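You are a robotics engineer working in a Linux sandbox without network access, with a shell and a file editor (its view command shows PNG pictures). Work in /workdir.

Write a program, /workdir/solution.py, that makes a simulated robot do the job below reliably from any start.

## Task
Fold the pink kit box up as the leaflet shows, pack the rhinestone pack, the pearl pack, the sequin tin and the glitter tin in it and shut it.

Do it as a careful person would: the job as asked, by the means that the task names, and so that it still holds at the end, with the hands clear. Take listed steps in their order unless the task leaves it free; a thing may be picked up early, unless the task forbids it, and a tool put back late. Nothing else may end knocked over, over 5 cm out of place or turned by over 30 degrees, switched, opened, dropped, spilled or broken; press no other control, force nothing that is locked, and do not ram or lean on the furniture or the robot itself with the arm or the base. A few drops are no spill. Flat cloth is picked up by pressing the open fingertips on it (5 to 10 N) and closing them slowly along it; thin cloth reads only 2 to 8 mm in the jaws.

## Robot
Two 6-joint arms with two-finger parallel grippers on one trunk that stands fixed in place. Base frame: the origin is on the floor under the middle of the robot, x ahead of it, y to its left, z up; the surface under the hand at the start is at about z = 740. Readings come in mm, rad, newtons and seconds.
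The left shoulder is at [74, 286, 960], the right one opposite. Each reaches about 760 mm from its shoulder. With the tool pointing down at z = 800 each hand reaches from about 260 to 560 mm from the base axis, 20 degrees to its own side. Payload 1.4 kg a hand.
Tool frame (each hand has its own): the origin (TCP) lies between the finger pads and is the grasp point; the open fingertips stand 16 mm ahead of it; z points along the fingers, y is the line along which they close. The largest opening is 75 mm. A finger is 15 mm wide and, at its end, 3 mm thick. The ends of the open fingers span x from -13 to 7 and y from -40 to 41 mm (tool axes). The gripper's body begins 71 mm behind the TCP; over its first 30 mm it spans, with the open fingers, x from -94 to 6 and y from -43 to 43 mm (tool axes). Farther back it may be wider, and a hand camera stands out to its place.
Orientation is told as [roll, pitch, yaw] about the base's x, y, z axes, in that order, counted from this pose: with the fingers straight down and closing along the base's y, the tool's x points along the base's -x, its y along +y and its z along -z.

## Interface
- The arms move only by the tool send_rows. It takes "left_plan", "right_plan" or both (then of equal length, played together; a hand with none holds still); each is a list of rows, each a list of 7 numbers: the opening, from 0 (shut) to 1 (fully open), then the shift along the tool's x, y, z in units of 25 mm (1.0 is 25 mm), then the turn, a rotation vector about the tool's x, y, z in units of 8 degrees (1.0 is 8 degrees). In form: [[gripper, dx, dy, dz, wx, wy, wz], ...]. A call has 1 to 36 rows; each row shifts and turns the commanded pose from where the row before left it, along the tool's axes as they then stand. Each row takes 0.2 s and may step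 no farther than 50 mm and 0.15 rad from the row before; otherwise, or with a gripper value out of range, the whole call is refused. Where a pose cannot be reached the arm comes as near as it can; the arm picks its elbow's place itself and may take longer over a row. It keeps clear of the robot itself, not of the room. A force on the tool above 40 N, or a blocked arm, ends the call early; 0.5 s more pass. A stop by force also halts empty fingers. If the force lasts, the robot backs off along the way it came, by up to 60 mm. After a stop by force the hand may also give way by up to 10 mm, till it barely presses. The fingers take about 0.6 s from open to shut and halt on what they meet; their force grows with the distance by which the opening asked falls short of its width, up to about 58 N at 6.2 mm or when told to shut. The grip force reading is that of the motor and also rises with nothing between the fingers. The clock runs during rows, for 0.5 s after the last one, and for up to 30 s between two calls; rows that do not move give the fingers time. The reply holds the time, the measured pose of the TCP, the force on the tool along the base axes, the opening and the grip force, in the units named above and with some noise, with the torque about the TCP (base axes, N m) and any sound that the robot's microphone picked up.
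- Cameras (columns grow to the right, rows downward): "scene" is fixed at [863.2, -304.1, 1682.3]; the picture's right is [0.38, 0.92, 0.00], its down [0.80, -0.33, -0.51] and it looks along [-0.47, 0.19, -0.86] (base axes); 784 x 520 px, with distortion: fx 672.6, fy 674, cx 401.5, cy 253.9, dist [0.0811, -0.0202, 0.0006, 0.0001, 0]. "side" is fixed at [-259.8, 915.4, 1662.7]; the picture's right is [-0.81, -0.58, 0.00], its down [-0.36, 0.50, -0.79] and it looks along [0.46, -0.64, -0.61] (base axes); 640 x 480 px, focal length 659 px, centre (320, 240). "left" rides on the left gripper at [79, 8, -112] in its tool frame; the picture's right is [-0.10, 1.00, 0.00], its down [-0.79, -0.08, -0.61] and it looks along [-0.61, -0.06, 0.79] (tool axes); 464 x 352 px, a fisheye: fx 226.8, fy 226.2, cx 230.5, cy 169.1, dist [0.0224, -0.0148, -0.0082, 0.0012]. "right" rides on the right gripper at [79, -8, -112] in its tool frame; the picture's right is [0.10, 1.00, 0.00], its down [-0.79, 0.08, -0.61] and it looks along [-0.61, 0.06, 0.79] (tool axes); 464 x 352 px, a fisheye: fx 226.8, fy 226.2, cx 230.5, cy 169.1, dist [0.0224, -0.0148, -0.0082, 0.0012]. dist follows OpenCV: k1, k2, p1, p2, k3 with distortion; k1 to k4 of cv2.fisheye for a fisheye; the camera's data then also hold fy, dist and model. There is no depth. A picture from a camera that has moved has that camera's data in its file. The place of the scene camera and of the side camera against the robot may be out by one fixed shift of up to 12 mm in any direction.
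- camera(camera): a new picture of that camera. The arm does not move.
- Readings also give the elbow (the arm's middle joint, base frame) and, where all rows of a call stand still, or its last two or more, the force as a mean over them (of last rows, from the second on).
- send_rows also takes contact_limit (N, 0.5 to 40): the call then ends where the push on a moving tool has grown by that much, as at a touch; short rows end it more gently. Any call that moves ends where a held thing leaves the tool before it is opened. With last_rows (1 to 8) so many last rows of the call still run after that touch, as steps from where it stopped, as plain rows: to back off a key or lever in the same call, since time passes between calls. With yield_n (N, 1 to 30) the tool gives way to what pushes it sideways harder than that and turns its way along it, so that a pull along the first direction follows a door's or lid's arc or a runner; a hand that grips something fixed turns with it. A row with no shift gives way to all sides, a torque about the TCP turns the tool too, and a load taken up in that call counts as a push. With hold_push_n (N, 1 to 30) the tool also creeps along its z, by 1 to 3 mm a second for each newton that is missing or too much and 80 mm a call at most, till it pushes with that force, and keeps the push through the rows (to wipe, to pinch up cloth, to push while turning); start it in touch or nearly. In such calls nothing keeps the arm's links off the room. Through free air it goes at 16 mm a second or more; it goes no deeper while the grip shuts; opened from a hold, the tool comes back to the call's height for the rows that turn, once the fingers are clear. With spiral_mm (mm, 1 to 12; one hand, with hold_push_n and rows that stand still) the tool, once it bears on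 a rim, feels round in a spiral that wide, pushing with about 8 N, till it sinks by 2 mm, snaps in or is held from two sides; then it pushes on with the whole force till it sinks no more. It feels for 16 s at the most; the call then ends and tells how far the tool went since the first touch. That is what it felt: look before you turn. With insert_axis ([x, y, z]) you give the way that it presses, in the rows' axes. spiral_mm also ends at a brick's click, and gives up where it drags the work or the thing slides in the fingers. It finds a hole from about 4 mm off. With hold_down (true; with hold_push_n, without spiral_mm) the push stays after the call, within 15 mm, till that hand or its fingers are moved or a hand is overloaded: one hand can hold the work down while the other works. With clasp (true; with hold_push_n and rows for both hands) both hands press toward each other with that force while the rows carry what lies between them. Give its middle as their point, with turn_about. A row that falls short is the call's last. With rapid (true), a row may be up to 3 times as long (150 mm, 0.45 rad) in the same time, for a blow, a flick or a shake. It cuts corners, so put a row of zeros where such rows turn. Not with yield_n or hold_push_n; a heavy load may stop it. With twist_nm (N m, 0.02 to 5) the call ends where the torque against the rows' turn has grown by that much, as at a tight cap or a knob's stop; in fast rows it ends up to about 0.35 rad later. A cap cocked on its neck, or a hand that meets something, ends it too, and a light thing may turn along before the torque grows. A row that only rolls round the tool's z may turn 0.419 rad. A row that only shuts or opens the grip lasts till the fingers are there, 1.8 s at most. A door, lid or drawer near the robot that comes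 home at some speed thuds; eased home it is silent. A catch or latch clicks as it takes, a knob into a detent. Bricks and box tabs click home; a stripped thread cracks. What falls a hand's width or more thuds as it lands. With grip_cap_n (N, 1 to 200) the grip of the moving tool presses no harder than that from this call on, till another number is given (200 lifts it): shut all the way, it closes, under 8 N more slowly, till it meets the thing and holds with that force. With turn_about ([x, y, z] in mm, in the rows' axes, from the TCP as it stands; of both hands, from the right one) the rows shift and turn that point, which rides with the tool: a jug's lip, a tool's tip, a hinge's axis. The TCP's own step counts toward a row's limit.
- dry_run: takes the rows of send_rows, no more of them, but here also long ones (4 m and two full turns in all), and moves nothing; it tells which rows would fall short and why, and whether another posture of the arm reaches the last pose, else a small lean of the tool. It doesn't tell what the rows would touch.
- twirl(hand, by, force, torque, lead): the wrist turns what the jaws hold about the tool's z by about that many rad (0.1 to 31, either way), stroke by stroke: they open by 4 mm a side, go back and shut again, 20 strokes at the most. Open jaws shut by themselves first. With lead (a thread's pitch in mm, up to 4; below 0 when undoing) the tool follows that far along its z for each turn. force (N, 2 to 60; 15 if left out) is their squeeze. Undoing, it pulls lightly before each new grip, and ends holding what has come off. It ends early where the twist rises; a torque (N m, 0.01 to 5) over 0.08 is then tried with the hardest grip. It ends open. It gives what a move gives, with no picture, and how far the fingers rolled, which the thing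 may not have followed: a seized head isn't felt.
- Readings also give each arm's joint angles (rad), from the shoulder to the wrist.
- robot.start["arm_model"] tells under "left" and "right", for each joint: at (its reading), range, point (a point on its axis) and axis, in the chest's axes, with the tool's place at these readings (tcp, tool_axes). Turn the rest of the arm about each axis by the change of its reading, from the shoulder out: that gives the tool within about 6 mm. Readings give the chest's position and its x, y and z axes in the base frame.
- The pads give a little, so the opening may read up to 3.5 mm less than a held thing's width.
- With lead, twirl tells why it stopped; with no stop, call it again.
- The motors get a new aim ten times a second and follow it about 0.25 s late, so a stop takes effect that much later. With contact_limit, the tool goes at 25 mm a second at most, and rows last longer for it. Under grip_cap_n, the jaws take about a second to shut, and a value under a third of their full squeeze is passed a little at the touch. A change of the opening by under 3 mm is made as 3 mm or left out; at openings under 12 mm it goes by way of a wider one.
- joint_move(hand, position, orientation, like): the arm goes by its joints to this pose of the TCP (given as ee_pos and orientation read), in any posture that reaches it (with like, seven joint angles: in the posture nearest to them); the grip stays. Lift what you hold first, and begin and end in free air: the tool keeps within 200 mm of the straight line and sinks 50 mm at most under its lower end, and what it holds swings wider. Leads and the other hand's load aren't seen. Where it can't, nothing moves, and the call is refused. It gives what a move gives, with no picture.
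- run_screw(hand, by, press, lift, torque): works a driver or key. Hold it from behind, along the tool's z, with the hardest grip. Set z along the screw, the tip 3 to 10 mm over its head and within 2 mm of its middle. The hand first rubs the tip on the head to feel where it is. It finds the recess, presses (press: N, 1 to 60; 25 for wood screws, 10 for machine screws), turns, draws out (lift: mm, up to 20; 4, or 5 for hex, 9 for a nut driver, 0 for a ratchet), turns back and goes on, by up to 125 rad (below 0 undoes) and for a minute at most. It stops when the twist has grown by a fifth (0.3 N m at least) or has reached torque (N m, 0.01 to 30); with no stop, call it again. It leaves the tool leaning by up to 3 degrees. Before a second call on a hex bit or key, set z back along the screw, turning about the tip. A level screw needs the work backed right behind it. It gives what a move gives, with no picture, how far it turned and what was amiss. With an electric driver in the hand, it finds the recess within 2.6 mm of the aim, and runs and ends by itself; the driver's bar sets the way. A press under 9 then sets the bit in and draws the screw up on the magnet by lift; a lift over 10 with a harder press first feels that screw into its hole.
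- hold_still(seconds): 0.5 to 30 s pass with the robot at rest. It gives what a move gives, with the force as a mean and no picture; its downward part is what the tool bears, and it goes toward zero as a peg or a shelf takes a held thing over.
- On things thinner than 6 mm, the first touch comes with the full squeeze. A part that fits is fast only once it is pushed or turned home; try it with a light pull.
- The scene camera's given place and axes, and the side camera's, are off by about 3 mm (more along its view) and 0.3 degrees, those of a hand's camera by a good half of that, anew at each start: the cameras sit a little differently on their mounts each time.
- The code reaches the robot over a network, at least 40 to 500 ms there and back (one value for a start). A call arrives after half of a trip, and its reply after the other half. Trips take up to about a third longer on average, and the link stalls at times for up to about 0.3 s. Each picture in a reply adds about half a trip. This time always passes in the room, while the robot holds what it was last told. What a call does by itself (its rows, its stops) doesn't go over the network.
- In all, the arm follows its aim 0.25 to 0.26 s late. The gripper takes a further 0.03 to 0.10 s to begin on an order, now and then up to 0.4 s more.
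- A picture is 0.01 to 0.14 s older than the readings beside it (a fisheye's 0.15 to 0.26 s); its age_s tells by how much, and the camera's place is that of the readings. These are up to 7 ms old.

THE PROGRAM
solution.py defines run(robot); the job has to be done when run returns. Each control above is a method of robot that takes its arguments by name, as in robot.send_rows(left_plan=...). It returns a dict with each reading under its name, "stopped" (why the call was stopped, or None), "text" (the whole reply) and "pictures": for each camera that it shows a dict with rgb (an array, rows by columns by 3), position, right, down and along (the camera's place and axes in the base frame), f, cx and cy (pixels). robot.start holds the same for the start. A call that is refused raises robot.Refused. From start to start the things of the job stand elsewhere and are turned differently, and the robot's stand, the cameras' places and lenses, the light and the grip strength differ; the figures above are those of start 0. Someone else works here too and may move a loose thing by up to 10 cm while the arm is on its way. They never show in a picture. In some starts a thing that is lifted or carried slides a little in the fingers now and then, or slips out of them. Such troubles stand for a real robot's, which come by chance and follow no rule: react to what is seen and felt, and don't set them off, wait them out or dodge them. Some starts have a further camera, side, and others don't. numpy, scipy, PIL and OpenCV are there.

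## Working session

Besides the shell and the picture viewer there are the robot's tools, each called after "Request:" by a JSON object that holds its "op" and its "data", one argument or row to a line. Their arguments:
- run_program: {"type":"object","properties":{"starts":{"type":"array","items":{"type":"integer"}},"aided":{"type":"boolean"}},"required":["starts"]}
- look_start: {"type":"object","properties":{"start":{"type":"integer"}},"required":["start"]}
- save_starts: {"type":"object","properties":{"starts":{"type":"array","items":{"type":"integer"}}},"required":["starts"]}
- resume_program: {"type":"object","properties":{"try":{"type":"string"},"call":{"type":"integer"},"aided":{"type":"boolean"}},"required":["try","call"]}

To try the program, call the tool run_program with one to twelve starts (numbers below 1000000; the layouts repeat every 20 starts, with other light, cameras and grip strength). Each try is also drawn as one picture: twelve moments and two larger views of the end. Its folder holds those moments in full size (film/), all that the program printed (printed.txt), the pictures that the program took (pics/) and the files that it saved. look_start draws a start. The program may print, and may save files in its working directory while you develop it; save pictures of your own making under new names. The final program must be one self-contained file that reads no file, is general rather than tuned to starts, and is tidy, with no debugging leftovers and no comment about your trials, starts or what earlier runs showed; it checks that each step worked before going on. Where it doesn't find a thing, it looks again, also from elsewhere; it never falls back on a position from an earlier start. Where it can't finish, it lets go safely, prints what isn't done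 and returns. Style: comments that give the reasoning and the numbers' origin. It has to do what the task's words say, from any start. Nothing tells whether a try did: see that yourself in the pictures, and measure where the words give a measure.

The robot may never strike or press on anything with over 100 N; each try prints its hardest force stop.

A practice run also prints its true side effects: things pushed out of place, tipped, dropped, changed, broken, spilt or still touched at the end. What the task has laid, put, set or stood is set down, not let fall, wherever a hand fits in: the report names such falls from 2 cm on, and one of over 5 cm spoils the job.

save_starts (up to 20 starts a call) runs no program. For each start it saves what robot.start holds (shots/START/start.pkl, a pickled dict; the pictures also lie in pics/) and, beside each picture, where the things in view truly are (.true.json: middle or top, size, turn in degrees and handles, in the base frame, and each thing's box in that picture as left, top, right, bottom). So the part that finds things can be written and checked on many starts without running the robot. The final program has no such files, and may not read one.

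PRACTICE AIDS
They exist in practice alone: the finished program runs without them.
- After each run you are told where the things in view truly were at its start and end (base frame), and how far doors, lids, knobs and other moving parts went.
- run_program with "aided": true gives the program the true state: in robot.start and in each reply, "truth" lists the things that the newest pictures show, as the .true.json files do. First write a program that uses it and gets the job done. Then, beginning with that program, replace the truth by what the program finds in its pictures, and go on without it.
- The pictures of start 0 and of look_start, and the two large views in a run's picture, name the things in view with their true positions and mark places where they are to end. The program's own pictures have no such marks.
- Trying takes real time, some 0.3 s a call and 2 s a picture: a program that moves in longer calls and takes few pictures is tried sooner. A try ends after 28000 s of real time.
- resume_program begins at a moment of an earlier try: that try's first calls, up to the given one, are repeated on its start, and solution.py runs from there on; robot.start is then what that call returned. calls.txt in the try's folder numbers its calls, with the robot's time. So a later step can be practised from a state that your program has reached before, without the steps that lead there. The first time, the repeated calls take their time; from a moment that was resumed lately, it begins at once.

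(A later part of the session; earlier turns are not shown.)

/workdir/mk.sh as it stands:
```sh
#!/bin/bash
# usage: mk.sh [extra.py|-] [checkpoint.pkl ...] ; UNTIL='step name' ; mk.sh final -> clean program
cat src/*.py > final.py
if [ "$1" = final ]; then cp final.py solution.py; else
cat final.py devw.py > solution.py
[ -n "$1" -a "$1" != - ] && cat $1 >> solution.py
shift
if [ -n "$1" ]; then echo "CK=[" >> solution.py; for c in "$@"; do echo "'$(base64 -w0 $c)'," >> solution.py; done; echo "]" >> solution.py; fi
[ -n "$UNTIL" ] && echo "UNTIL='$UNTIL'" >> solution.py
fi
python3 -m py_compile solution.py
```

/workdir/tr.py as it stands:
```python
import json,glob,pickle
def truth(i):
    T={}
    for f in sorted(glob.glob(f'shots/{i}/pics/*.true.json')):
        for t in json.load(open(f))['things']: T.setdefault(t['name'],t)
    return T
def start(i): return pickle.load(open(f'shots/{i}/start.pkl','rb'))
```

```bash
cd /workdir && cat src/11_front.py
```

```text
# ---------------------------------------------------------------- the ears and the front wall

EARS = ["left back ear", "right back ear", "left front ear", "right front ear"]
FRONT = ["front wall", "wall top", "inner wall"]
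LOCKED = dict(zip(FRONT, (89.5, 80.5, 98.5)))
FRONT_STATES = [LOCKED] + [dict(zip(FRONT, (wall, *rest))) for wall in np.arange(0, 91, 3.0)
                           for rest in ((1, 1), (10, 4), (20, 6), (35, 10), (50, 12), (45, 35), (35, 70), (50, 60))]
# The shut fingers' outline, up to the height of a wall, in tool axes.
FINGERS = np.array([[x, s * (3 + 0.25 * (16 - z)), z] for x_low, z in ((-10, 16), (-13, 10), (-16, 4), (-20, -3), (-25, -9), (-30, -15), (-36, -21))
                    for x in (5, x_low) for s in (1, -1)])


def leans(arm, point, turns, tilts):
    """Tool axes for working at this point, with the turn and the lean of each."""
    turn, toward, by = grid(turns, np.arange(-90, 91, 30), tilts)
    k, azimuth = (by > 0) | (toward == 0), heading(point - arm.foot)
    return lean(azimuth + 180 + turn[k], azimuth + toward[k], by[k]), turn[k], by[k]


def standing(R, points):
    """The poses in which the shut fingertips, with these axes, stand on these points."""
    corners = np.array([[x, y, 16] for x in (-10, 5) for y in (-3, 3)]) @ np.swapaxes(R, 1, 2)
    weight = np.exp(2 * (corners[..., 2:].min(1, keepdims=True) - corners[..., 2:]))  # the lowest corners count
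    return pose(R, points - (corners * weight).sum(1) / weight.sum(1))


def pins(rig, arm, boxes):
    """Ways to pin the blank to the board with the shut fingertips, on the parts that still lie flat."""
    points = app(boxes[0].T, [(u, s * v, 1.5) for s in (1, -1) for u, v in ((0, 175), (-55, 175), (55, 175), (0, 115), (0, 60))])
    points = points[inside(rig.board, points) > 10]
    R, turn, by = leans(arm, boxes[0].T[:3, 3], np.arange(-90, 91, 30), [0, 12, 24, 36, 48])
    i, j = grid(np.arange(len(R)), np.arange(len(points)))
    G = np.stack([standing(R[i], points[j] + z * Z) for z in (60, 8, 0)], 1)
    return rig.ways(arm, G, (0.15 * by + (by / 20) ** 2 + 0.01 * abs(turn))[i], 0, boxes, [], push=16)


def ear_poses(F, R, follow, angles):
    """The shut fingers against an ear's outer face, 44 mm from its crease F, leaned by follow to point at that face.

    Also how far the fingers overhang their tips. Pushed high up, the side would give way inward and jam the ear on the floor."""
    poses, overhang = [], 0
    for angle in angles:
        along, across = (F[:3, ::2] @ polar(1, angle + more) for more in (0, 90))
        axes = rot(np.cross(across, Z), follow) @ R
        outline = (FINGERS - TIP) @ np.swapaxes(axes, 1, 2)
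        tip = F[:3, 3] + 44 * along
        height = np.interp(angle, [0, 55, 90, 130], [8, 22, 22, 11])  # a finger that does not rise drags the ear down
        tip = tip + Z * (LEVEL + height - tip[2] - outline[..., 2].min(1, keepdims=True))
        low = outline[..., 2] - outline[..., 2].min(1, keepdims=True) < 56 - height  # the part that is below the ear's upper edge
        ahead = np.where(low, (tip[:, None] + outline - F[:3, 3]) @ across, -99).max(1)
        poses.append(pose(axes, tip - np.outer(ahead + 1.5, unit(across * [1, 1, 0])) - axes @ TIP))
        ahead = outline @ unit(across * [1, 1, 0])
        overhang += max(0, math.cos(math.radians(angle))) * short(ahead[:, :4].max(1), ahead[:, -4:].max(1) + 5)
    return np.stack(poses, 1), overhang / 4


def plan_ear(rig, box, name, peak):
    F, pairs = box.crease(name), []
    for arm in rig.arms:
        R, turn, by = leans(arm, F[:3, 3], np.arange(-105, 106, 21), [0, 12, 24, 36])
        i, follow = grid(np.arange(len(R)), [0, 11, 22])
        G, overhang = ear_poses(F, R[i], follow, np.linspace(box.angles[name] - 16, peak, 12))
        G = np.concatenate([shift(58 * Z) @ G[:, :1], G], 1)
        cost = 1.5 * overhang + 0.2 * by[i] + 0.01 * abs(turn[i]) + 500 * short(arm.ik(shift(62 * Z) @ G[:, 6])[1], 0.08)
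        if pushers := rig.ways(arm, G, cost, 0, [box, box.folded({PANELS[name][0]: 90})], [overhang, follow], but=[name]):
            pairs += rig.pairs(pushers, pins(rig, rig.other(arm), [box, box.folded({name: 90})]))
    return best(pairs, f"fold the {name}")


def fold_ear(rig, name):
    """An ear that stays under 87 degrees stands in the way of its wall, so it is bent nearly flat against its side."""
    side, bends = PANELS[name][0], 0
    for tried in tries(7, f"the {name} does not stay in"):
        with rig.recovering():
            if tried:
                point = app(rig.box.crease(name), [0, 0, 20])
                rig.look([rig.peer(point, 220 * Z + 60 * rig.box.crease(name)[:3, 0])], any_angle(side, 50, 96), any_angle(name))
                if rig.box.angles[name] >= 89 - 2 * bends:
                    return
            way = bring(rig, lambda box: plan_ear(rig, box, name, 162 + 3 * bends), good=32)
            arm, holder = way.arm, way.holder.arm
            rig.park(arm)
            rig.travel(holder, way.holder.poses[0], 0)
            holder.to(way.holder.poses[1], 15).to(way.holder.poses[2], 4, -3 * Z).to(push=-16 * Z)
            rig.play()
            rig.travel(arm, way.poses[0], 0)
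            arm.to(way.poses[1], 12).to()
            for i, force in enumerate(np.linspace(1.6, 0.4, 11), 2):  # what the crease takes
                arm.to(way.poses[i], 6, force * unit((app(way.poses[i], TIP) - app(way.poses[i - 1], TIP)) * [1, 1, 0]))
                if i == 6:
                    rig.play()
                    if np.linalg.norm(arm.lag()) > 20:  # it has caught on the floor; from a fresh start it gets by
                        break
            else:
                rig.play()
                rig.wait(8)
                rig.box, bends = rig.box.folded({name: 92}), bends + 1
            for G in way.poses[i - 1:min(5, i - 4):-1]:
                arm.to(G, 12, 0 * Z)
            arm.toward(shift(62 * Z) @ arm.goal, 15)
            rig.play()
            rig.release(holder, 0, 60)


def fold_ears(rig):
    for name in EARS:
        fold_ear(rig, name)


def look_at_front(rig):
    """From above the tray, both the outline of the front and the face of its inner wall show."""
    offset = rig.box.T[:3, :3] @ [-60, 50, 260]
    rig.look([rig.peer(app(rig.box.T, [0, -90, 20]), offset)], FRONT_STATES, *[any_angle(name, 50, 96) for name in SIDES])


def along_crease(rig, arm, box, name, path, width, but, **more):
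    """Ways to take the inner fingertip across the middle of a crease. Each step of the path: x, z, tilt, opening."""
    flip, roll = grid([1, -1], ROLLS[:5])
    G = np.stack([jaws_at(box.crease(name), 0, flip, roll, tilt, opening, x, z) for x, z, tilt, opening in path], 1)
    return rig.ways(arm, G, 0.4 * abs(roll), width, [box], [flip, roll], but=but, **more)


def plan_raise(rig, box):
    """One hand tips the blank up by a side, about the lid's end, so that a finger of the other gets under the front."""
    sweep = [(135, 75, -50, 0), (135, 26, -50, 0), (95, 26, -50, 0), (55, 32, -50, 0), (22, 42, -45, 0), (-4, 46, -38, 0)]
    pairs = []
    for arm in rig.arms:
        holders = []
        for name in SIDES:
            angle = min(box.angles[name], 75)
            then = [(rolled(box.T, 349, -7), angle), (np.eye(4), angle), (np.eye(4), 92)]
            holders += side_grips(rig, rig.other(arm), box, name, then, [45, 30, 0])
        workers = along_crease(rig, arm, box, "front wall", sweep, 0, FRONT + EARS[2:])
        pairs += rig.pairs(workers, sorted(holders, key=lambda way: way.score))
    return best(pairs, "raise the front wall")


def raise_front(rig):
    for tried in tries(5, "the front wall does not stay up"):
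        with rig.recovering():
            if tried:
                look_at_front(rig)
                if rig.box.angles["front wall"] > 44 - 4 * tried:
                    return
            way = bring(rig, lambda box: plan_raise(rig, box), good=25)
            arm, holder, sweep, hold = way.arm, way.holder.arm, way.poses, way.holder.poses
            inward = rig.box.T[:3, 1]
            rig.park(arm)
            rig.grip(way.holder)
            holder.to(hold[2], 8)
            rig.play()
            rig.travel(arm, sweep[0], 0)
            arm.to(sweep[1], 12).to(sweep[2], 8)
            rig.play()
            holder.to(hold[3], 6).to(push=-14 * Z - 1.5 * inward)
            rig.play()
            arm.to(sweep[3], 7, 1.5 * inward).to(sweep[4], 8, 2.5 * inward)
            rig.play()
            holder.to(hold[4], 5)
            arm.to(shift(np.clip(holder.lag() @ inward, 0, 15) * inward) @ sweep[5], 6)  # the blank gives way a little
            rig.play()
            rig.wait(6)
            rig.box = rig.box.folded(dict(zip(FRONT, (52, 8, 2))) | {way.holder.choice[0]: 80})
            arm.to(sweep[4], 8, 0 * Z).to(sweep[3], 8).to(sweep[2], 12).to(sweep[0], 15)
            rig.play()
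            rig.release(holder, way.holder.width)


# The inner fingertip's way over the front wall and down its inner side, which takes the inner wall along:
# x and z from the crease, tilt, opening, then the push inward and down.
ROLL_OVER = [(-25, 72, -15, 65, 2, 2), (-34, 56, -10, 65, 2, 4), (-32, 42, -5, 55, 1, 6),
             (-29, 30, 0, 36, 0, 7), (-26, 12, 0, 30, 0, 7), (-16, 6, 0, 19, 0, 4)]


def roll_path(box):
    """The steps that bring the front wall upright and the inner fingertip on to the inner wall, and the steps from there."""
    wall, top, inner = (box.angles[name] for name in FRONT)

    def on_inner_wall(distance):
        """With the front wall upright. A wall that already hangs down is passed over."""
        return polar(53, 90) + polar(7, 90 + top) + polar(distance, 90 + min(top + inner, 110))

    if top + inner < 75:  # the shut fingers push the whole front up by the inner wall
        p = on_inner_wall(20)
        radius, end = np.linalg.norm(p), max(96, heading(p) + 2)
        angles = np.linspace(min(wall, 70) - 14 + end - 96, end, 5)
        entry = [(*polar(130, angles[0] + 8), -50, 0)] + [(*polar(radius, a), np.clip(a - 92, -54, -22), 0) for a in angles]
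        x, z = polar(radius, end)
        return entry, [(x, z, -22, 65, 1, 0)] + [step for step in ROLL_OVER if step[1] < z - 5]
    # A front that is curled already fits between the open jaws. The outer fingertip then keeps its wall upright.
    x = polar(53, wall)[0] - 61
    entry = [(x, 120, 0, 75), (x, 36, 0, 75), (-72, 42, 0, 75)]
    for p in (on_inner_wall(62) + [0, 12], on_inner_wall(30) + [0, 6]):
        entry.append((*p, heading([3, 46] - p), min(75, np.linalg.norm([3, 46] - p))))
    return entry, ROLL_OVER[3:]


def plan_roll(rig, box, side):
    entry, steps = roll_path(box)
    path, pairs = entry + [step[:4] for step in steps] + [(-3.5, 85, 0, 35)], []
    for arm in rig.arms:
        workers = along_crease(rig, arm, box, "front wall", path, 45, FRONT + EARS[2:] + ["base"], push=10)
        pairs += rig.pairs(workers, side_grips(rig, rig.other(arm), box, side, [(np.eye(4), 89)], [45, 30, 0]))
    return best(pairs, "roll the inner wall over")


def straighten(rig, name):
    """Bending an ear pushes its side out. Pushed upright, the side comes back to the best angle that it has had."""
    def plan(box):
        return best([way for arm in rig.arms for way in side_grips(rig, arm, box, name, [(np.eye(4), 93)], [0, 30, -30])], f"grip the {name}")

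    way = bring(rig, plan)
    rig.park(rig.other(way.arm))
    rig.grip(way)
    way.arm.to(way.poses[2], 5).to(push=-12 * Z)
    rig.play()
    rig.wait(4)
    rig.box = rig.box.folded({name: 80})
    rig.release(way.arm, way.width)


class Roll:
    """One hand rolls the inner wall over the ears and takes its tabs into the slots, while the other holds a side upright."""

    def __init__(self, rig, side):
        self.rig, self.way = rig, bring(rig, lambda box: plan_roll(rig, box, side))
        self.arm, self.holder, self.F = self.way.arm, self.way.holder, rig.box.crease("front wall")

    def hold(self):
        """A stop of either arm also ends the holder's push."""
        if not self.holder.arm.push.any():
            self.holder.arm.to(self.holder.poses[2], 5).to(push=-12 * Z)
            with contextlib.suppress(Stopped):  # its grip alone will then do
                self.rig.play()

    def move(self, x, z, tilt, width, inward=0, down=0, step=6, rows=1, **options):
        """Goes on after a stop: the robot reports one when the inner wall snaps round, or when it may push no harder."""
        self.hold()
        G = jaws_at(self.F, 0, *self.way.choice, tilt, width, x, z)
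        down = min(down, 20 * LEAD / self.arm.lead(self.arm.ik(G)[0], -20 * Z))
        self.arm.to(G, step, -inward * self.F[:3, 0] - down * Z, width, rows)
        with contextlib.suppress(Stopped):
            self.rig.play(**options)

    def over(self):
        rig, arm, more = self.rig, self.arm, 0
        entry, steps = roll_path(rig.box)
        rig.park(arm)
        rig.grip(self.holder)
        self.hold()
        rig.travel(arm, self.way.poses[0], entry[0][3])
        for G, step in zip(self.way.poses[1:], entry[1:]):
            arm.to(G, 8, grip=step[3])
        for x, z, tilt, width, inward, down in steps:
            self.move(x, z, tilt, width, inward, down + more, rows=4)
            while arm.lag()[2] > 6 and down + more < 20:
                more += 3
                self.move(x, z, tilt, width, inward, down + more)
        self.move(-3.5, 6, 0, 0, 0, 3, step=3, rows=3)
        rig.wait(2)
        rig.box = rig.box.folded(LOCKED | dict.fromkeys(SIDES + EARS[2:], 89))

    def seat(self):
        """The tabs stand just above their slots. A light grip that slides down both walls takes them in, each with a click."""
        rig, arm = self.rig, self.arm
        for squeeze in (10, 7, 10, 14):
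            if rig.clicks >= 2:
                break
            self.move(-10.5, 14, 0, 14, rows=3)
            self.move(-10.5, 38, 0, 14)
            self.move(-3.5, 38, 0, 0, rows=8, grip_cap_n=squeeze)
            self.move(-3.5, 22, 0, 0, 0, min(26, 5 + 1.2 * arm.squeeze), step=3)  # two pads at friction 0.6
            rig.wait(1)
            arm.to(push=0 * Z)
        rig.release(arm, 30, 70)
        rig.release(self.holder.arm, self.holder.width)


def lock_front(rig):
    """Unlocked, the front wall springs back by 30 degrees or more, unless friction keeps it up; so the clicks count too."""
    sides = sorted(SIDES, key=rig.box.angles.get)  # the one that leans out more is held first
    for tried in tries(6, "the front wall does not lock"):
        with rig.recovering():
            if tried:
                look_at_front(rig)
                wall, top, inner = (rig.box.angles[name] for name in FRONT)
                if wall < 78:
                    rig.clicks = 0
                elif rig.clicks >= 2 or tried > 3 and top + inner > 150:
                    rig.box = rig.box.folded(LOCKED | dict.fromkeys(SIDES + EARS[2:], 89.5))
                    return
            if rig.box.angles["front wall"] < 28:
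                raise_front(rig)
            held, free = sides[::-1] if tried % 2 else sides
            if rig.box.angles[free] < 81:
                straighten(rig, free)
            roll = Roll(rig, held)
            roll.over()
            roll.seat()
```

```bash
cd /workdir && cat src/13_shut.py; cat devw.py; cat lg.sh
```

```text
# ---------------------------------------------------------------- shutting

LID_FLAPS = ["lid flap", "left lid wing", "right lid wing"]
LID = carried("back wall")
TRAY = [name for name in NAMES if name not in LID]
WALL, LID_LENGTH, BOX_LENGTH = 53, 163.5, 173
AJAR = (32, 26, 20, 16, 13)  # the lid's steps while its flap is held in; the flap's edge passes the wall's top at 17


def lid_states(walls, lids):
    """The lid's flap stands as it has sprung back, unless it is in the box."""
    return [{"back wall": wall, "lid": lid, "lid flap": 66.0 if wall + lid < 160 else 90.0} for wall, lid in zip(*grid(walls, lids))]


def behind_lid(angle, radius):
    """x and z, from the back wall's crease, of a fingertip behind the lid. The wall turns by 90 degrees, then the lid."""
    if angle <= 90:
        return polar(radius + WALL, angle) + polar(5, angle - 90)
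    return polar(radius, angle) + [4 * math.sin(math.radians(angle)), WALL - 1.5 * math.cos(math.radians(angle))]


def straddle(ajar):
    """The open jaws with the inner fingertip on the lid and the outer one behind the back wall, 12 mm below its top."""
    outer, along = np.array([3.5, WALL - 12]), polar(1, 180 - ajar)
    p = polar(1.5, 90 - ajar) + [0, WALL] - outer
    p = p + along * (math.sqrt((p @ along) ** 2 - p @ p + 75 ** 2) - p @ along)
    return *(outer + p), heading(-p), 75


def on_flap(ajar, flap):
    """x and z, from the front wall's crease, of the shut fingertips on the flap's face, 32 mm down its 46."""
    hinge = [2.5 - BOX_LENGTH, WALL - 1.5]
    return hinge + polar(LID_LENGTH, ajar) + polar(32, ajar - flap) + polar(1.5, ajar - flap + 90)


def lid_path(box):
    """In under the lid's end, up behind it and down with it, the fingers leaning so that only their tips touch."""
    if box.angles["back wall"] + box.angles["lid"] > 70:
        # A lid that has been over before bends more easily than its wall, so the outer finger has to push that up.
        return [(x, z, -44, 75) for x, z in ((130, 150), (130, 93), (90, 93), (10, 93))] + [straddle(36)]
    path = [(255, 130, -52, 0), (250, 22, -52, 0), (195, 22, -52, 0), (180, 40, -52, 0)]
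    for angle in range(22, 143, 6):
        radius, tilt = np.interp(angle, [90, 136], [120, 58]), np.interp(angle, [45, 80, 110, 142], [-52, -42, -42, -28])
        path.append((*behind_lid(angle, radius), tilt, 0))
    return path + [(*behind_lid(142, 58), tilt, 75) for tilt in (-28, -44)] + [straddle(36)]


def tuck_path(ajar, flap, peak=114):
    """The flap is pushed in past the front wall by its face; its edge would stick on a finger."""
    points = [on_flap(ajar, flap) + [28, 25]] + [on_flap(ajar, angle) for angle in np.linspace(flap - 15, peak, 6)]
    points += [on_flap(lower, peak) for lower in AJAR[1:]]
    return [(*point, -35, 0) for point in points + [points[-1] + [45, 22], (85, 120)]]


def lies_flat(box):
    """Whether the lid's end is too low for a finger to get under it."""
    return app(box.frames()["lid"], [0, 303, 0])[2] < LEVEL + 42


def plan_hook(rig, arm, box):
    """A fingertip is hooked over the front wall, clear of the lid's flap. Before that, the tray may be tipped up by it."""
    F, (flip, roll) = box.crease("front wall"), grid([1, -1], ROLLS)
    grip, hook = jaws_at(F, 0, flip, roll, 0, 0, -3.5, 30), jaws_at(F, 0, flip, roll, -35, 10, -5, 55)
    G = [grip @ shift(-45 * Z), grip, rolled(box.T, -88, 13) @ grip] if lies_flat(box) else [hook @ shift(-45 * Z)]
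    G = np.stack(G + [shift(18 * Z) @ hook, hook], 1)
    ways = rig.ways(arm, G, 0.2 * abs(roll), 28, [box], [], but=FRONT + EARS[2:] + ["base"], push=15)
    return best(ways, "hold the tray")


def plan_tuck(rig, arm, box, *angles):
    return best(along_crease(rig, arm, box, "front wall", tuck_path(*angles), 0, NAMES), "tuck the flap in")


def plan_shut(rig, box):
    """The arm on the lid's side brings the lid over. The other one holds the tray and then tucks the flap in."""
    arm = min(rig.arms, key=lambda arm: np.linalg.norm(arm.foot - app(box.T, [0, 300, 0])))
    other, path = rig.other(arm), lid_path(box) + [straddle(ajar) for ajar in AJAR + (0,)]
    way = best(along_crease(rig, arm, box, "back wall", path, 0, NAMES, push=6), "bring the lid over")
    holder, tucker = plan_hook(rig, other, box), plan_tuck(rig, other, box, AJAR[0], 68)
    clear = min(rig.mutual(arm, way.q[:-6], 75, holder.q[-1], 10).min(),
                rig.mutual(arm, way.q[-6:-1], 75, tucker.q[-7:-2], 0).min())
    if clear < 5:
        raise Failed("the arms would meet over the lid")
    return way._replace(score=0.5 * (way.score + holder.score + tucker.score) + 0.4 * short(clear, 30), holder=holder)


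def bring_lid_over(rig, way):
    """Leaves the lid some 36 degrees ajar, held down by the inner fingertip, with the outer one behind the back wall."""
    arm, holder, hold, path = way.arm, way.holder.arm, way.holder.poses, lid_path(rig.box)
    flat = lies_flat(rig.box)
    rig.park(arm)
    if flat:
        rig.grip(way.holder)
        holder.to(hold[2], 4)
        rig.play()
    rig.travel(arm, way.poses[0], path[0][3], floor=900)
    arm.to(way.poses[1], 15).to(way.poses[2], 10)
    rig.play()
    if flat:
        holder.to(hold[1], 4).to(grip=24, rows=3).to(hold[0], 15)
        rig.play()
    else:
        rig.travel(holder, hold[0], 24)
    rig.look([rig.view(holder.hand)], only=TRAY)  # the tray shifts as it is put down
    (*_, above, hook), F = plan_hook(rig, holder, rig.box).poses, rig.box.crease("back wall")
    holder.to(above, 15, grip=10).to(hook, 4, -3 * Z).to(push=-15 * Z)
    rig.play()
    for x, z, tilt, width in path[3:]:
        G = jaws_at(F, 0, *way.choice, tilt, width, x, z)
        arm.to(G, 8 if width else 12, grip=width, rows=5 if width else 1)
    rig.box = rig.box.folded({"back wall": 90, "lid": 51})
    rig.play()
    away = -rig.box.T[:3, 1]
    holder.to(push=0 * Z).to(shift(15 * away + 10 * Z) @ hook, 8)
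    holder.toward(shift(60 * away + 30 * Z) @ hook, 20, grip=0).toward(shift(90 * away + 70 * Z) @ hook, 15)
    rig.play()


def tuck(rig, way):
    """The flap is held in, past upright, until its edge is below the front wall's top; then it rubs down that wall."""
    arm, tucker, inward, F = way.arm, rig.other(way.arm), rig.box.T[:3, 1], rig.box.crease("back wall")
    lid = [jaws_at(F, 0, *way.choice, tilt, width, x, z) for x, z, tilt, width in map(straddle, AJAR + (0,))]
    arm.touch = app(inv(lid[0]), app(F, np.insert(straddle(AJAR[0])[:2], 1, 0)))
    for tried in tries(4, "the lid's flap does not go in"):
        arm.to(lid[0], 4, -2 * Z)
        rig.play()
        rig.box = rig.box.folded({"lid": 56})
        rig.look([rig.view(tucker.hand)], any_angle("lid", 44, 70), any_angle("lid flap", 40, 80))
        push = plan_tuck(rig, tucker, rig.box, 90 - rig.box.angles["lid"], rig.box.angles["lid flap"], 114 + 4 * tried).poses
        tucker.to(push[0], 12).to(push[1], 6)
        for G, force in zip(push[2:7], (0, 1, 2, 2.5, 3)):  # what the crease takes; the other hand pushes back alike
            tucker.to(G, 20, force * (inward - Z / 3), rows=3)
            arm.to(push=-force * inward - 2 * Z, rows=3)
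        for G, beside in zip(lid[1:], push[7:-2]):
            arm.to(G, 20, rows=5)
            tucker.to(beside, 20, rows=5)
            rig.play()
            if landed := tucker.lag()[2] > 11:  # the flap's edge stands on the wall's top
                break
        tucker.to(shift(np.maximum(app(tucker.pose, TIP) - app(push[-3], TIP), 0) * Z) @ push[-2], 8, 0 * Z)
        arm.to(push=-2 * Z, rows=3)
        tucker.to(push[-1], 15)
        rig.play()
        if not landed:
            arm.to(lid[-1], 3, -12 * Z)
            rig.play()
            rig.wait(8)
            arm.to(push=0 * Z).to(lid[0], 4)  # the lid follows the finger up, unless its flap holds it
            rig.play()
            rig.box = rig.box.folded({"lid": 90, "lid flap": 90})
            rig.look([rig.view(tucker.hand)], lid_states([89.0], np.arange(44, 96, 2.0)))
            if rig.box.angles["lid"] > 70:
                break
    arm.toward(shift(50 * Z + 5 * inward) @ arm.goal, 8).toward(shift(30 * Z + 90 * inward) @ arm.goal, 20)
    rig.play()


def press_lid(rig):
    """With its flap in, the lid only has to be pushed home. Near its front, 8 N do that."""
    top, ways = app(rig.box.T, [0, -50, WALL]), []
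    for arm in rig.arms:
        R, turn, by = leans(arm, top, np.arange(-90, 91, 30), [0, 15, 30])
        G = np.stack([standing(R, top + z * Z) for z in (65, 0)], 1)
        ways += rig.ways(arm, G, 0.3 * by + 0.01 * abs(turn), 0, [rig.box], [], but=NAMES, push=8)[:1]
    way = best(ways, "press the lid")
    rig.park(rig.other(way.arm))
    rig.travel(way.arm, way.poses[0], 0)
    way.arm.to(way.poses[1], 5).to(push=-8 * Z)
    rig.play()
    rig.wait(10)
    way.arm.to(push=0 * Z).to(way.poses[0], 10)
    rig.box = rig.box.folded({"back wall": 88, "lid": 94, "lid flap": 86})
    rig.play()


def shut(rig):
    states, presses = lid_states(np.arange(0, 91, 6.0), np.arange(0, 97, 6.0)), 0
    for tried in tries(8, "the lid does not stay shut"):
        with rig.recovering():
            rig.park(*rig.arms)
            rig.look([], states)
            if tried:
                rig.look([rig.peer(app(rig.box.T, [0, -50, 50]), rig.box.T[:3, :3] @ [-60, -130, 230])], states)
            ajar = 180 - rig.box.angles["back wall"] - rig.box.angles["lid"]
            if ajar > 18:
                way, presses = bring(rig, lambda box: plan_shut(rig, box)), 0
                bring_lid_over(rig, way)
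                tuck(rig, way)
            elif presses and ajar < 4 + 2 * presses:  # the pictures give it to some degrees
                return
            else:
                press_lid(rig)
                presses += 1


# ---------------------------------------------------------------- the job

STEPS = ([("finding the blank", get_ready), ("making room", clear_the_blank), ("the sides", raise_sides),
          ("the ears", fold_ears), ("the front wall", raise_front), ("the inner wall", lock_front)]
         + [(f"the {name}", functools.partial(raise_flap, name=name)) for name in LID_FLAPS]
         + [(f"packing the {thing.name}", functools.partial(pack, name=thing.name)) for thing in kit()]
         + [("shutting the lid", shut)])


def run(robot):
    rig = Rig(robot)
    for i, (what, step) in enumerate(STEPS):
        try:
            step(rig)
        except Failed as trouble:
            rig.let_go()
            print(f"Gave up: {trouble}. Not done: {', '.join(what for what, _ in STEPS[i:])}.")
            break
        print("Done:", what)
    with contextlib.suppress(Failed):
        rig.park(*rig.arms)


# ================================================================ development wrapper
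import sys, pickle, base64, traceback, time, copy
class Log:
    calls = 0; clock = 0.0; truth = {}; looks = []; n = 0; off = np.eye(4); rows = []; marks = 0; keys = {'clock', 'stopped', 'text', 'pictures', 'truth', 'chest position', 'chest axes'}
_print = print
def say(*x):
    with open('log.txt', 'a') as f: _print(f"[{Log.calls} {Log.clock:.0f}s]", *x, file=f)
    if str(x[0]).startswith(('GAVE', 'CRASH', 'ALL')): _print(f"[{Log.calls} {Log.clock:.0f}s]", *x)
if __name__ != '__main__': print = say
def sh(n): return ''.join(w[0] for w in n.split()) if n != 'lid' else 'lid'
_call = Rig.call
def _logged(self, control, **k):
    Log.calls += 1
    try: r = _call(self, control, **k)
    except self.robot.Refused as e:
        say('REFUSED', control, str(e)[:160]); raise
    Log.clock = r.get('clock', Log.clock)
    for t in r.get('truth') or []: Log.truth[t['name']] = dict(t, call=Log.calls)
    if r.get('stopped'): say('STOP', str(r['stopped'])[:170], '@', '<'.join(f.name for f in traceback.extract_stack()[-3:-7:-1]))
    if control == 'send_rows' and not r.get('stopped') and max(np.linalg.norm(a.lag()) * (not a.queue) for a in self.arms) > 20:
        say('LAG', *[a.lag().round() for a in self.arms], '<'.join(f.name for f in traceback.extract_stack()[-3:-6:-1]), r['text'][:200] if 'reach' in r['text'] else '')
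    for key in r:
        if key not in Log.keys and any(w in key.lower() for w in ('sound', 'hear', 'click')): say(key, str(r[key])[:100])
    if control != 'camera': Log.rows.append((Log.calls, control, [f.name for f in traceback.extract_stack()[-2:-7:-1]], r['clock'],
                     [dict(pose=a.pose, goal=a.goal, w=a.width, g=a.squeeze, push=a.sent[1], f=r[a.hand + '_force'], motors=a.motors, way=a.way) for a in self.arms]))
    return r
Rig.call = _logged
def true_angles(since=0):
    return {n: Log.truth['pink kit box ' + n]['now'] for n in NAMES if 'now' in Log.truth.get('pink kit box ' + n, {}) and Log.truth['pink kit box ' + n]['call'] >= since}
def true_T():
    t = Log.truth.get('pink kit box'); return None if t is None else pose(rot(Z, t['yaw']), t['centre'][:2] + [LEVEL])
def pack_view(v): return dict({k: x for k, x in v.__dict__.items() if k not in ('rgb', 'smooth', 'pinkness')}, jpg=cv2.imencode('.jpg', v.rgb[..., ::-1], [1, 96, cv2.IMWRITE_JPEG_SAMPLING_FACTOR, cv2.IMWRITE_JPEG_SAMPLING_FACTOR_444])[1])
def keep(**d):
    with open('looks.pkl', 'ab') as f: pickle.dump(dict(d, call=Log.calls, truth=dict(Log.truth), off=Log.off), f)
_view = Rig.view; Log.views = []
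def view_(self, c):
    v = _view(self, c); v.name = c; v.call = Log.calls; Log.views.append(v); return v
Rig.view = view_
_look = Rig.look
def look_(self, views=(), *doubts, **k):
    before = self.box; c0 = min([Log.calls] + [v.call for v in views]); n = len(Log.views)
    try: return _look(self, views, *doubts, **k)
    finally:
        named = list(dict.fromkeys(x for ch in doubts for x in ch[0])); ta = true_angles(c0); T = true_T(); Log.n += 1
        keep(kind='look', n=Log.n, views=[pack_view(v) for v in list(views) + Log.views[n:]], before=(before.T, before.angles), after=(self.box.T, self.box.angles), doubts=doubts, k=k)
        Log.views.clear(); who = traceback.extract_stack()[-2].name
        if who != 'calibrate':
            s = f'L{Log.n} {who[:7]} ({self.box.T[0,3]:.0f},{self.box.T[1,3]:.0f},{heading(self.box.T[:3,0]):.0f})'
            if T is not None:
                D = inv(Log.off @ T) @ self.box.T; s += f' e({D[0,3]:.0f},{D[1,3]:.0f},{heading(D[:3,0]):.0f})'
                if Log.truth['pink kit box'].get('tilt', 0) > 1: s += f" TILT{Log.truth['pink kit box']['tilt']}"
            s += ''.join(f' {sh(x)}={self.box.angles[x]:.0f}/{ta.get(x, -1):.0f}' for x in named)
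            s += ''.join(f' ({sh(x)} {self.box.angles[x]:.0f}/{a:.0f})' for x, a in ta.items() if x not in named and abs(a - self.box.angles[x]) > 7)
            say(s)
Rig.look = look_
_find = Thing.find
def find_(self, views, board, box):
    ok = _find(self, views, board, box); t = Log.truth.get(self.name); who = traceback.extract_stack()[-2].name
    keep(kind='find', name=self.name, views=[pack_view(v) for v in views], board=board, before=(box.T, box.angles), T=self.T, ok=ok)
    if who not in ('find_blank', 'bring') or not ok:
        say('find', self.name[:5], who[:6], 'NO' if not ok else f'{self.T[:3,3].round()}' + ('' if not t else f" e{(self.T[:3,3]-app(Log.off,t['centre'])).round()} {(heading(self.T[:3,0])-t['yaw']+90)%180-90:.0f}"))
    return ok
Thing.find = find_
_shoot = shoot
def shoot(rig, arm):
    n = len(arm.shots); was = arm.pose; _shoot(rig, arm); v = Log.views[-1]
    keep(kind='shot', views=[pack_view(v)], before=(rig.box.T, rig.box.angles), ok=len(arm.shots) > n)
    Log.cal = getattr(Log, 'cal', '') + (' %.0f' % gap(was, arm.shots[-1][2])[0] if len(arm.shots) > n else ' x')
_fold = Pinch.fold
def fold_(p, *a):
    a0 = p.angle; c = Log.calls; _fold(p, *a)
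    g = [round(r[4][p.arm.side < 0]['g']) for r in Log.rows if r[0] > c]
    say(f' pinch {sh(p.name)} {p.arm.hand[0]} y{p.y:.0f} f{p.flip} r{p.roll} t{p.top}: {a0:.0f}>{p.angle:.0f} g', ','.join(map(str, g[:-1])))
Pinch.fold = fold_
_drag, _bring = drag, bring
def drag(rig, T): say('drag to (%d,%d,%d)' % (*T[:2, 3], heading(T[:3, 0]))); _drag(rig, T)
def bring(rig, plan, *a, **k):
    w = _bring(rig, plan, *a, **k); f = traceback.extract_stack()[-2].name
    if f != 'raise_flap': say(f' plan {f}: {w.arm.hand[0]} {w.score:.0f}', *[c if isinstance(c, str) else round(c) for c in w.choice], *(w.holder.choice if w.holder else ''))
    return w
def state(rig):
    return dict(arms=[a.__dict__ for a in rig.arms], things=[t.__dict__ for t in rig.things], box=(rig.box.T, rig.box.angles), board=rig.board, eyes=rig.eyes,
                more={k: v for k, v in rig.__dict__.items() if k not in ('robot', 'arms', 'left', 'right', 'things', 'box', 'board', 'eyes', 'holder', 'slips')}, off=Log.off, calls=Log.calls, n=Log.n)
def mark(rig, name):
    with contextlib.suppress(Exception): pickle.dump(dict(state(rig), name=name), open(f'ck_{Log.calls}.pkl', 'wb'))
    say('MARK', name, 'true:', ' '.join(f'{sh(n)}{a:.0f}' for n, a in true_angles().items() if a > 2))
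def restore(robot, c):
    rig = Rig.__new__(Rig); rig.robot = robot; rig.arms = rig.left, rig.right = Arm.__new__(Arm), Arm.__new__(Arm); rig.things = kit(); rig.clicks = 0; rig.holder = None; rig.caution = 3; rig.slips = collections.Counter()
    for o, d in zip(list(rig.arms) + rig.things, c['arms'] + c['things']): o.__dict__.update(d)
    rig.box = Box(*c['box']); rig.board = c['board']; rig.eyes = c['eyes']; rig.__dict__.update(c['more']); Log.off = c['off']; Log.calls = c['calls']; Log.n = c['n']
    return rig
CK = None; UNTIL = None; EXTRA = None
def run(robot):
    c = CK and min((pickle.loads(base64.b64decode(x)) for x in CK), key=lambda c: sum(np.abs(d['motors'] - np.array(robot.start[d['hand'] + '_joint angles'])[JOINTS]).sum() for d in c['arms'])); rig = restore(robot, c) if c else Rig(robot)
    for t in robot.start.get('truth') or []: Log.truth[t['name']] = dict(t, call=0)
    names = [w for w, _ in STEPS]
    try:
        if EXTRA: return EXTRA(rig)
        for what, step in STEPS[names.index(c['name']) if c else 0:]:
            if what != names[0]: mark(rig, what)
            if what == UNTIL: break
            step(rig)
            if what == names[0]:
                if true_T() is not None: Log.off = shift(rig.box.T[:3, 3] - true_T()[:3, 3])
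                say('cal', Log.cal, 'off', Log.off[:2, 3].round(), list(rig.eyes))
        else: say('ALL DONE')
    except Failed as trouble:
        say('GAVE UP', trouble); rig.let_go()
    except Exception:
        say('CRASH ' + ' '.join(f'{f.name}:{f.lineno}' for f in traceback.extract_tb(sys.exc_info()[2])) + ' ' + traceback.format_exc().split(chr(10))[-2])
    finally:
        pickle.dump(Log.rows, open('rows.pkl', 'wb'))
    with contextlib.suppress(Exception): rig.park(*rig.arms)
    with contextlib.suppress(Exception): rig.fixed_views(); mark(rig, 'end')
#!/bin/bash
# compact log: lg.sh run [from-pattern]
sed -n "/${2:-cal }/,\$p" runs/$1/log.txt | sed -E 's/^\[([0-9]+) [0-9]+s\] +/\1 /; s/ \(the readings are from after the stop\)//; s/; the commanded pose is now the measured one//; s/stopped in row/row/; s/the force on the tool passed its limit at/FORCE/; s/the held thing left the tool/LEFT/; s/ e\(-?[01],-?[01],-?[01]\)//; s/ L[0-9]+ / /; s/ inspect / /; s/ pinch / /' | awk '{ if ($0 ~ /^[0-9]+ (l|r)(s|lw|f) [lr] y/) printf "%s", $0" => "; else print }' | sed -E 's/=> [0-9]+ /=> /' | cut -c1-${W:-170}
```

```bash
cd /workdir && sleep 200; cat mock_a.txt | tail -30; echo ----; tail -30 mock_b.txt; cat mock2.py | head -80
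```

```text
11 [1501s 187p cpu 120] fetch:r45 fetch:r37 | l0 l3 l6 l3 drag(384,180,0) l2 l2 l6 l3 | fold_:l21/2 drag(369,180,0) fold_:l25/11 drag(384,180,0) fold_:r14/3 fold_:r33/14 | raise:r0 | __ini:r7 | l0 l0 l6 l3 | l0 l0 l7 l4 | drag(399,75,10) l0 l15 l6 l3 | fetch:r30 fetch:r30 fetch:r30 pack:r30 fetch:r30 fetch:r22 pack:l11 | pack:l22 | pack:r4 | pack:r10 | shut:l5 
----
12 [1446s 186p cpu 78] l0 l3 l6 l3 drag(371,156,0) l5 l6 l6 l3 | drag(386,141,0) fold_:l19/9 fold_:l28/9 fold_:r12/3 fold_:r34/15 | raise:r0 | __ini:r3 | l0 l0 l6 l3 | l0 l0 l7 l4 | drag(356,81,0) l0 l9 l7 l4 | pack:r0 | fetch:r38 fetch:r38 fetch:r38 pack:r38 fetch:r38 fetch:r30 pack:r7 | pack:r4 | pack:r8 | drag(401,66,0) shut:l6 
"""Kinematic dry run of src/: looks are no-ops, the arms follow perfectly.  usage: mock2.py starts [seed]"""
import sys,glob,os,time,io,contextlib,traceback
os.environ['OMP_NUM_THREADS']=os.environ['OPENBLAS_NUM_THREADS']='1'
exec(compile(''.join(open(f).read() for f in sorted(glob.glob('src/*.py'))),'final.py','exec'))
open('final.py','w').write(''.join(open(f).read() for f in sorted(glob.glob('src/*.py'))))
from tr import *
V=os.environ.get('V');seed=int(sys.argv[2]) if len(sys.argv)>2 else 0
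class Robot:
    class Refused(Exception): pass
    def __init__(s,n): s.start=start(n);s.last=dict(s.start);s.t=0;s.pics=0;s.worst={}
    def reply(s): return s.last|dict(stopped=None,text='')
    def send_rows(s,**k):
        s.t+=.8
        for a in s.rig.arms:
            if (p:=k.get(a.hand+'_plan')):
                assert 1<=len(p)<=36 and np.isfinite(p).all()
                s.last[a.hand+'_joint angles']=list(np.insert(a.sent[0]-a.backlash*a.way,2,0));s.last[a.hand+'_width']=75*p[-1][0] or 40*(sys._getframe(3).f_code.co_name=='pick');s.last[a.hand+'_grasp_force']=10;n=len(p)
                want=a.nominal(np.clip(a.sent[0]+(LAG-a.backlash)*a.way+a.give(*a.sent[:2]),a.limits[:,0]+.02,a.limits[:,1]-.02))
                if gap(a.command,want)[0]>2: note('CLIPPED',a.hand,np.round(gap(a.command,want),2),sys._getframe(3).f_code.co_name)
        s.t+=.2*n;L,R=s.rig.arms;c=s.rig.mutual(L,L.sent[0],L.sent[2],R.sent[0],R.sent[2])
        if c<8: note('CLOSE',round(c),sys._getframe(3).f_code.co_name)
        return s.reply()
    def hold_still(s,seconds): s.t+=seconds+.3;return s.reply()
def note(*x): print(*x)
def get_ready(rig):
    T=truth(N);b=T['pink kit box'];bd=T['teal project board'];rig.robot.rig=rig;rng=np.random.default_rng(seed*100+N)
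    M=shift(np.r_[rng.uniform(-12,12,2),0]*(seed>0))
    rig.box=Box(M@pose(rot(Z,b['yaw']),b['centre'][:2]+[750.5]));rig.board=M@pose(rot(Z,(bd['yaw']+180)%180-90),bd['centre'][:2]+[750.5])
    for a in rig.arms: a.set_errors(ERROR_MEAN+ERROR_SPREAD*rng.normal(size=36)*.6*(seed>0))
    for t in rig.things: t.T=M@pose(rot(Z,T[t.name]['yaw']),T[t.name]['centre'])
    rig.park(*rig.arms)
def view(rig,c): rig.robot.pics+=1;rig.robot.t+=.8*(c not in rig.eyes)+.4
def look(rig,views=(),*d,only=None): rig.fixed_views();return []
Rig.view,Rig.look=view,look;Thing.find=lambda *a:True
_drag,_bring,_fold,_near=drag,bring,Pinch.fold,plan_fetch
def plan_fetch(rig,box,thing):
    w=_near(rig,box,thing);print(f'fetch:{w.arm.hand[0]}{w.score:.0f}',end=' ');return w
_seat=Roll.seat
def seat(s): _seat(s);s.rig.clicks=2
Roll.seat=seat
def drag(rig,T): print('drag(%d,%d,%d)'%(*T[:2,3],heading(T[:3,0])),end=' ');_drag(rig,T)
def bring(rig,plan,*a,**k):
    w=_bring(rig,plan,*a,**k);f=sys._getframe(1).f_code.co_name
    if f!='raise_flap' or V: print(f'{f[:5]}:{w.arm.hand[0]}{w.score:.0f}'+(f'/{w.choice[0]:.0f}' if 'ear' in f else ''),end=' ')
    return w
def fold(p,*a): print(p.arm.hand[0]+'%.0f'%plan_pinch(p.rig,p.rig.box,p.name).score,end=' ');_fold(p,*a)
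Pinch.fold=fold;STEPS=STEPS[:int(os.environ.get('U',99))];STEPS[0]=(STEPS[0][0],get_ready)
for N in (range(20) if sys.argv[1]=='all' else map(int,sys.argv[1].split(','))):
    r=Robot(N);out=io.StringIO();t0=time.time()
    try:
        with contextlib.redirect_stdout(out): run(r)
    except Exception: print(''.join(traceback.format_exc().split('\n',3)[3:])[-1100:])
    L=[l.split('Done:')[0] if 'Done:' in l else l for l in out.getvalue().split('\n')];L=[l for i,l in enumerate(L) if l and l not in L[:i]]
    print(N,f'[{r.t:.0f}s {r.pics}p cpu {time.time()-t0:.0f}]','| '.join(L)[:int(os.environ.get('W',700))],flush=True)
```

```bash
cd /workdir && ./mk.sh
```

```text
(no output)
```

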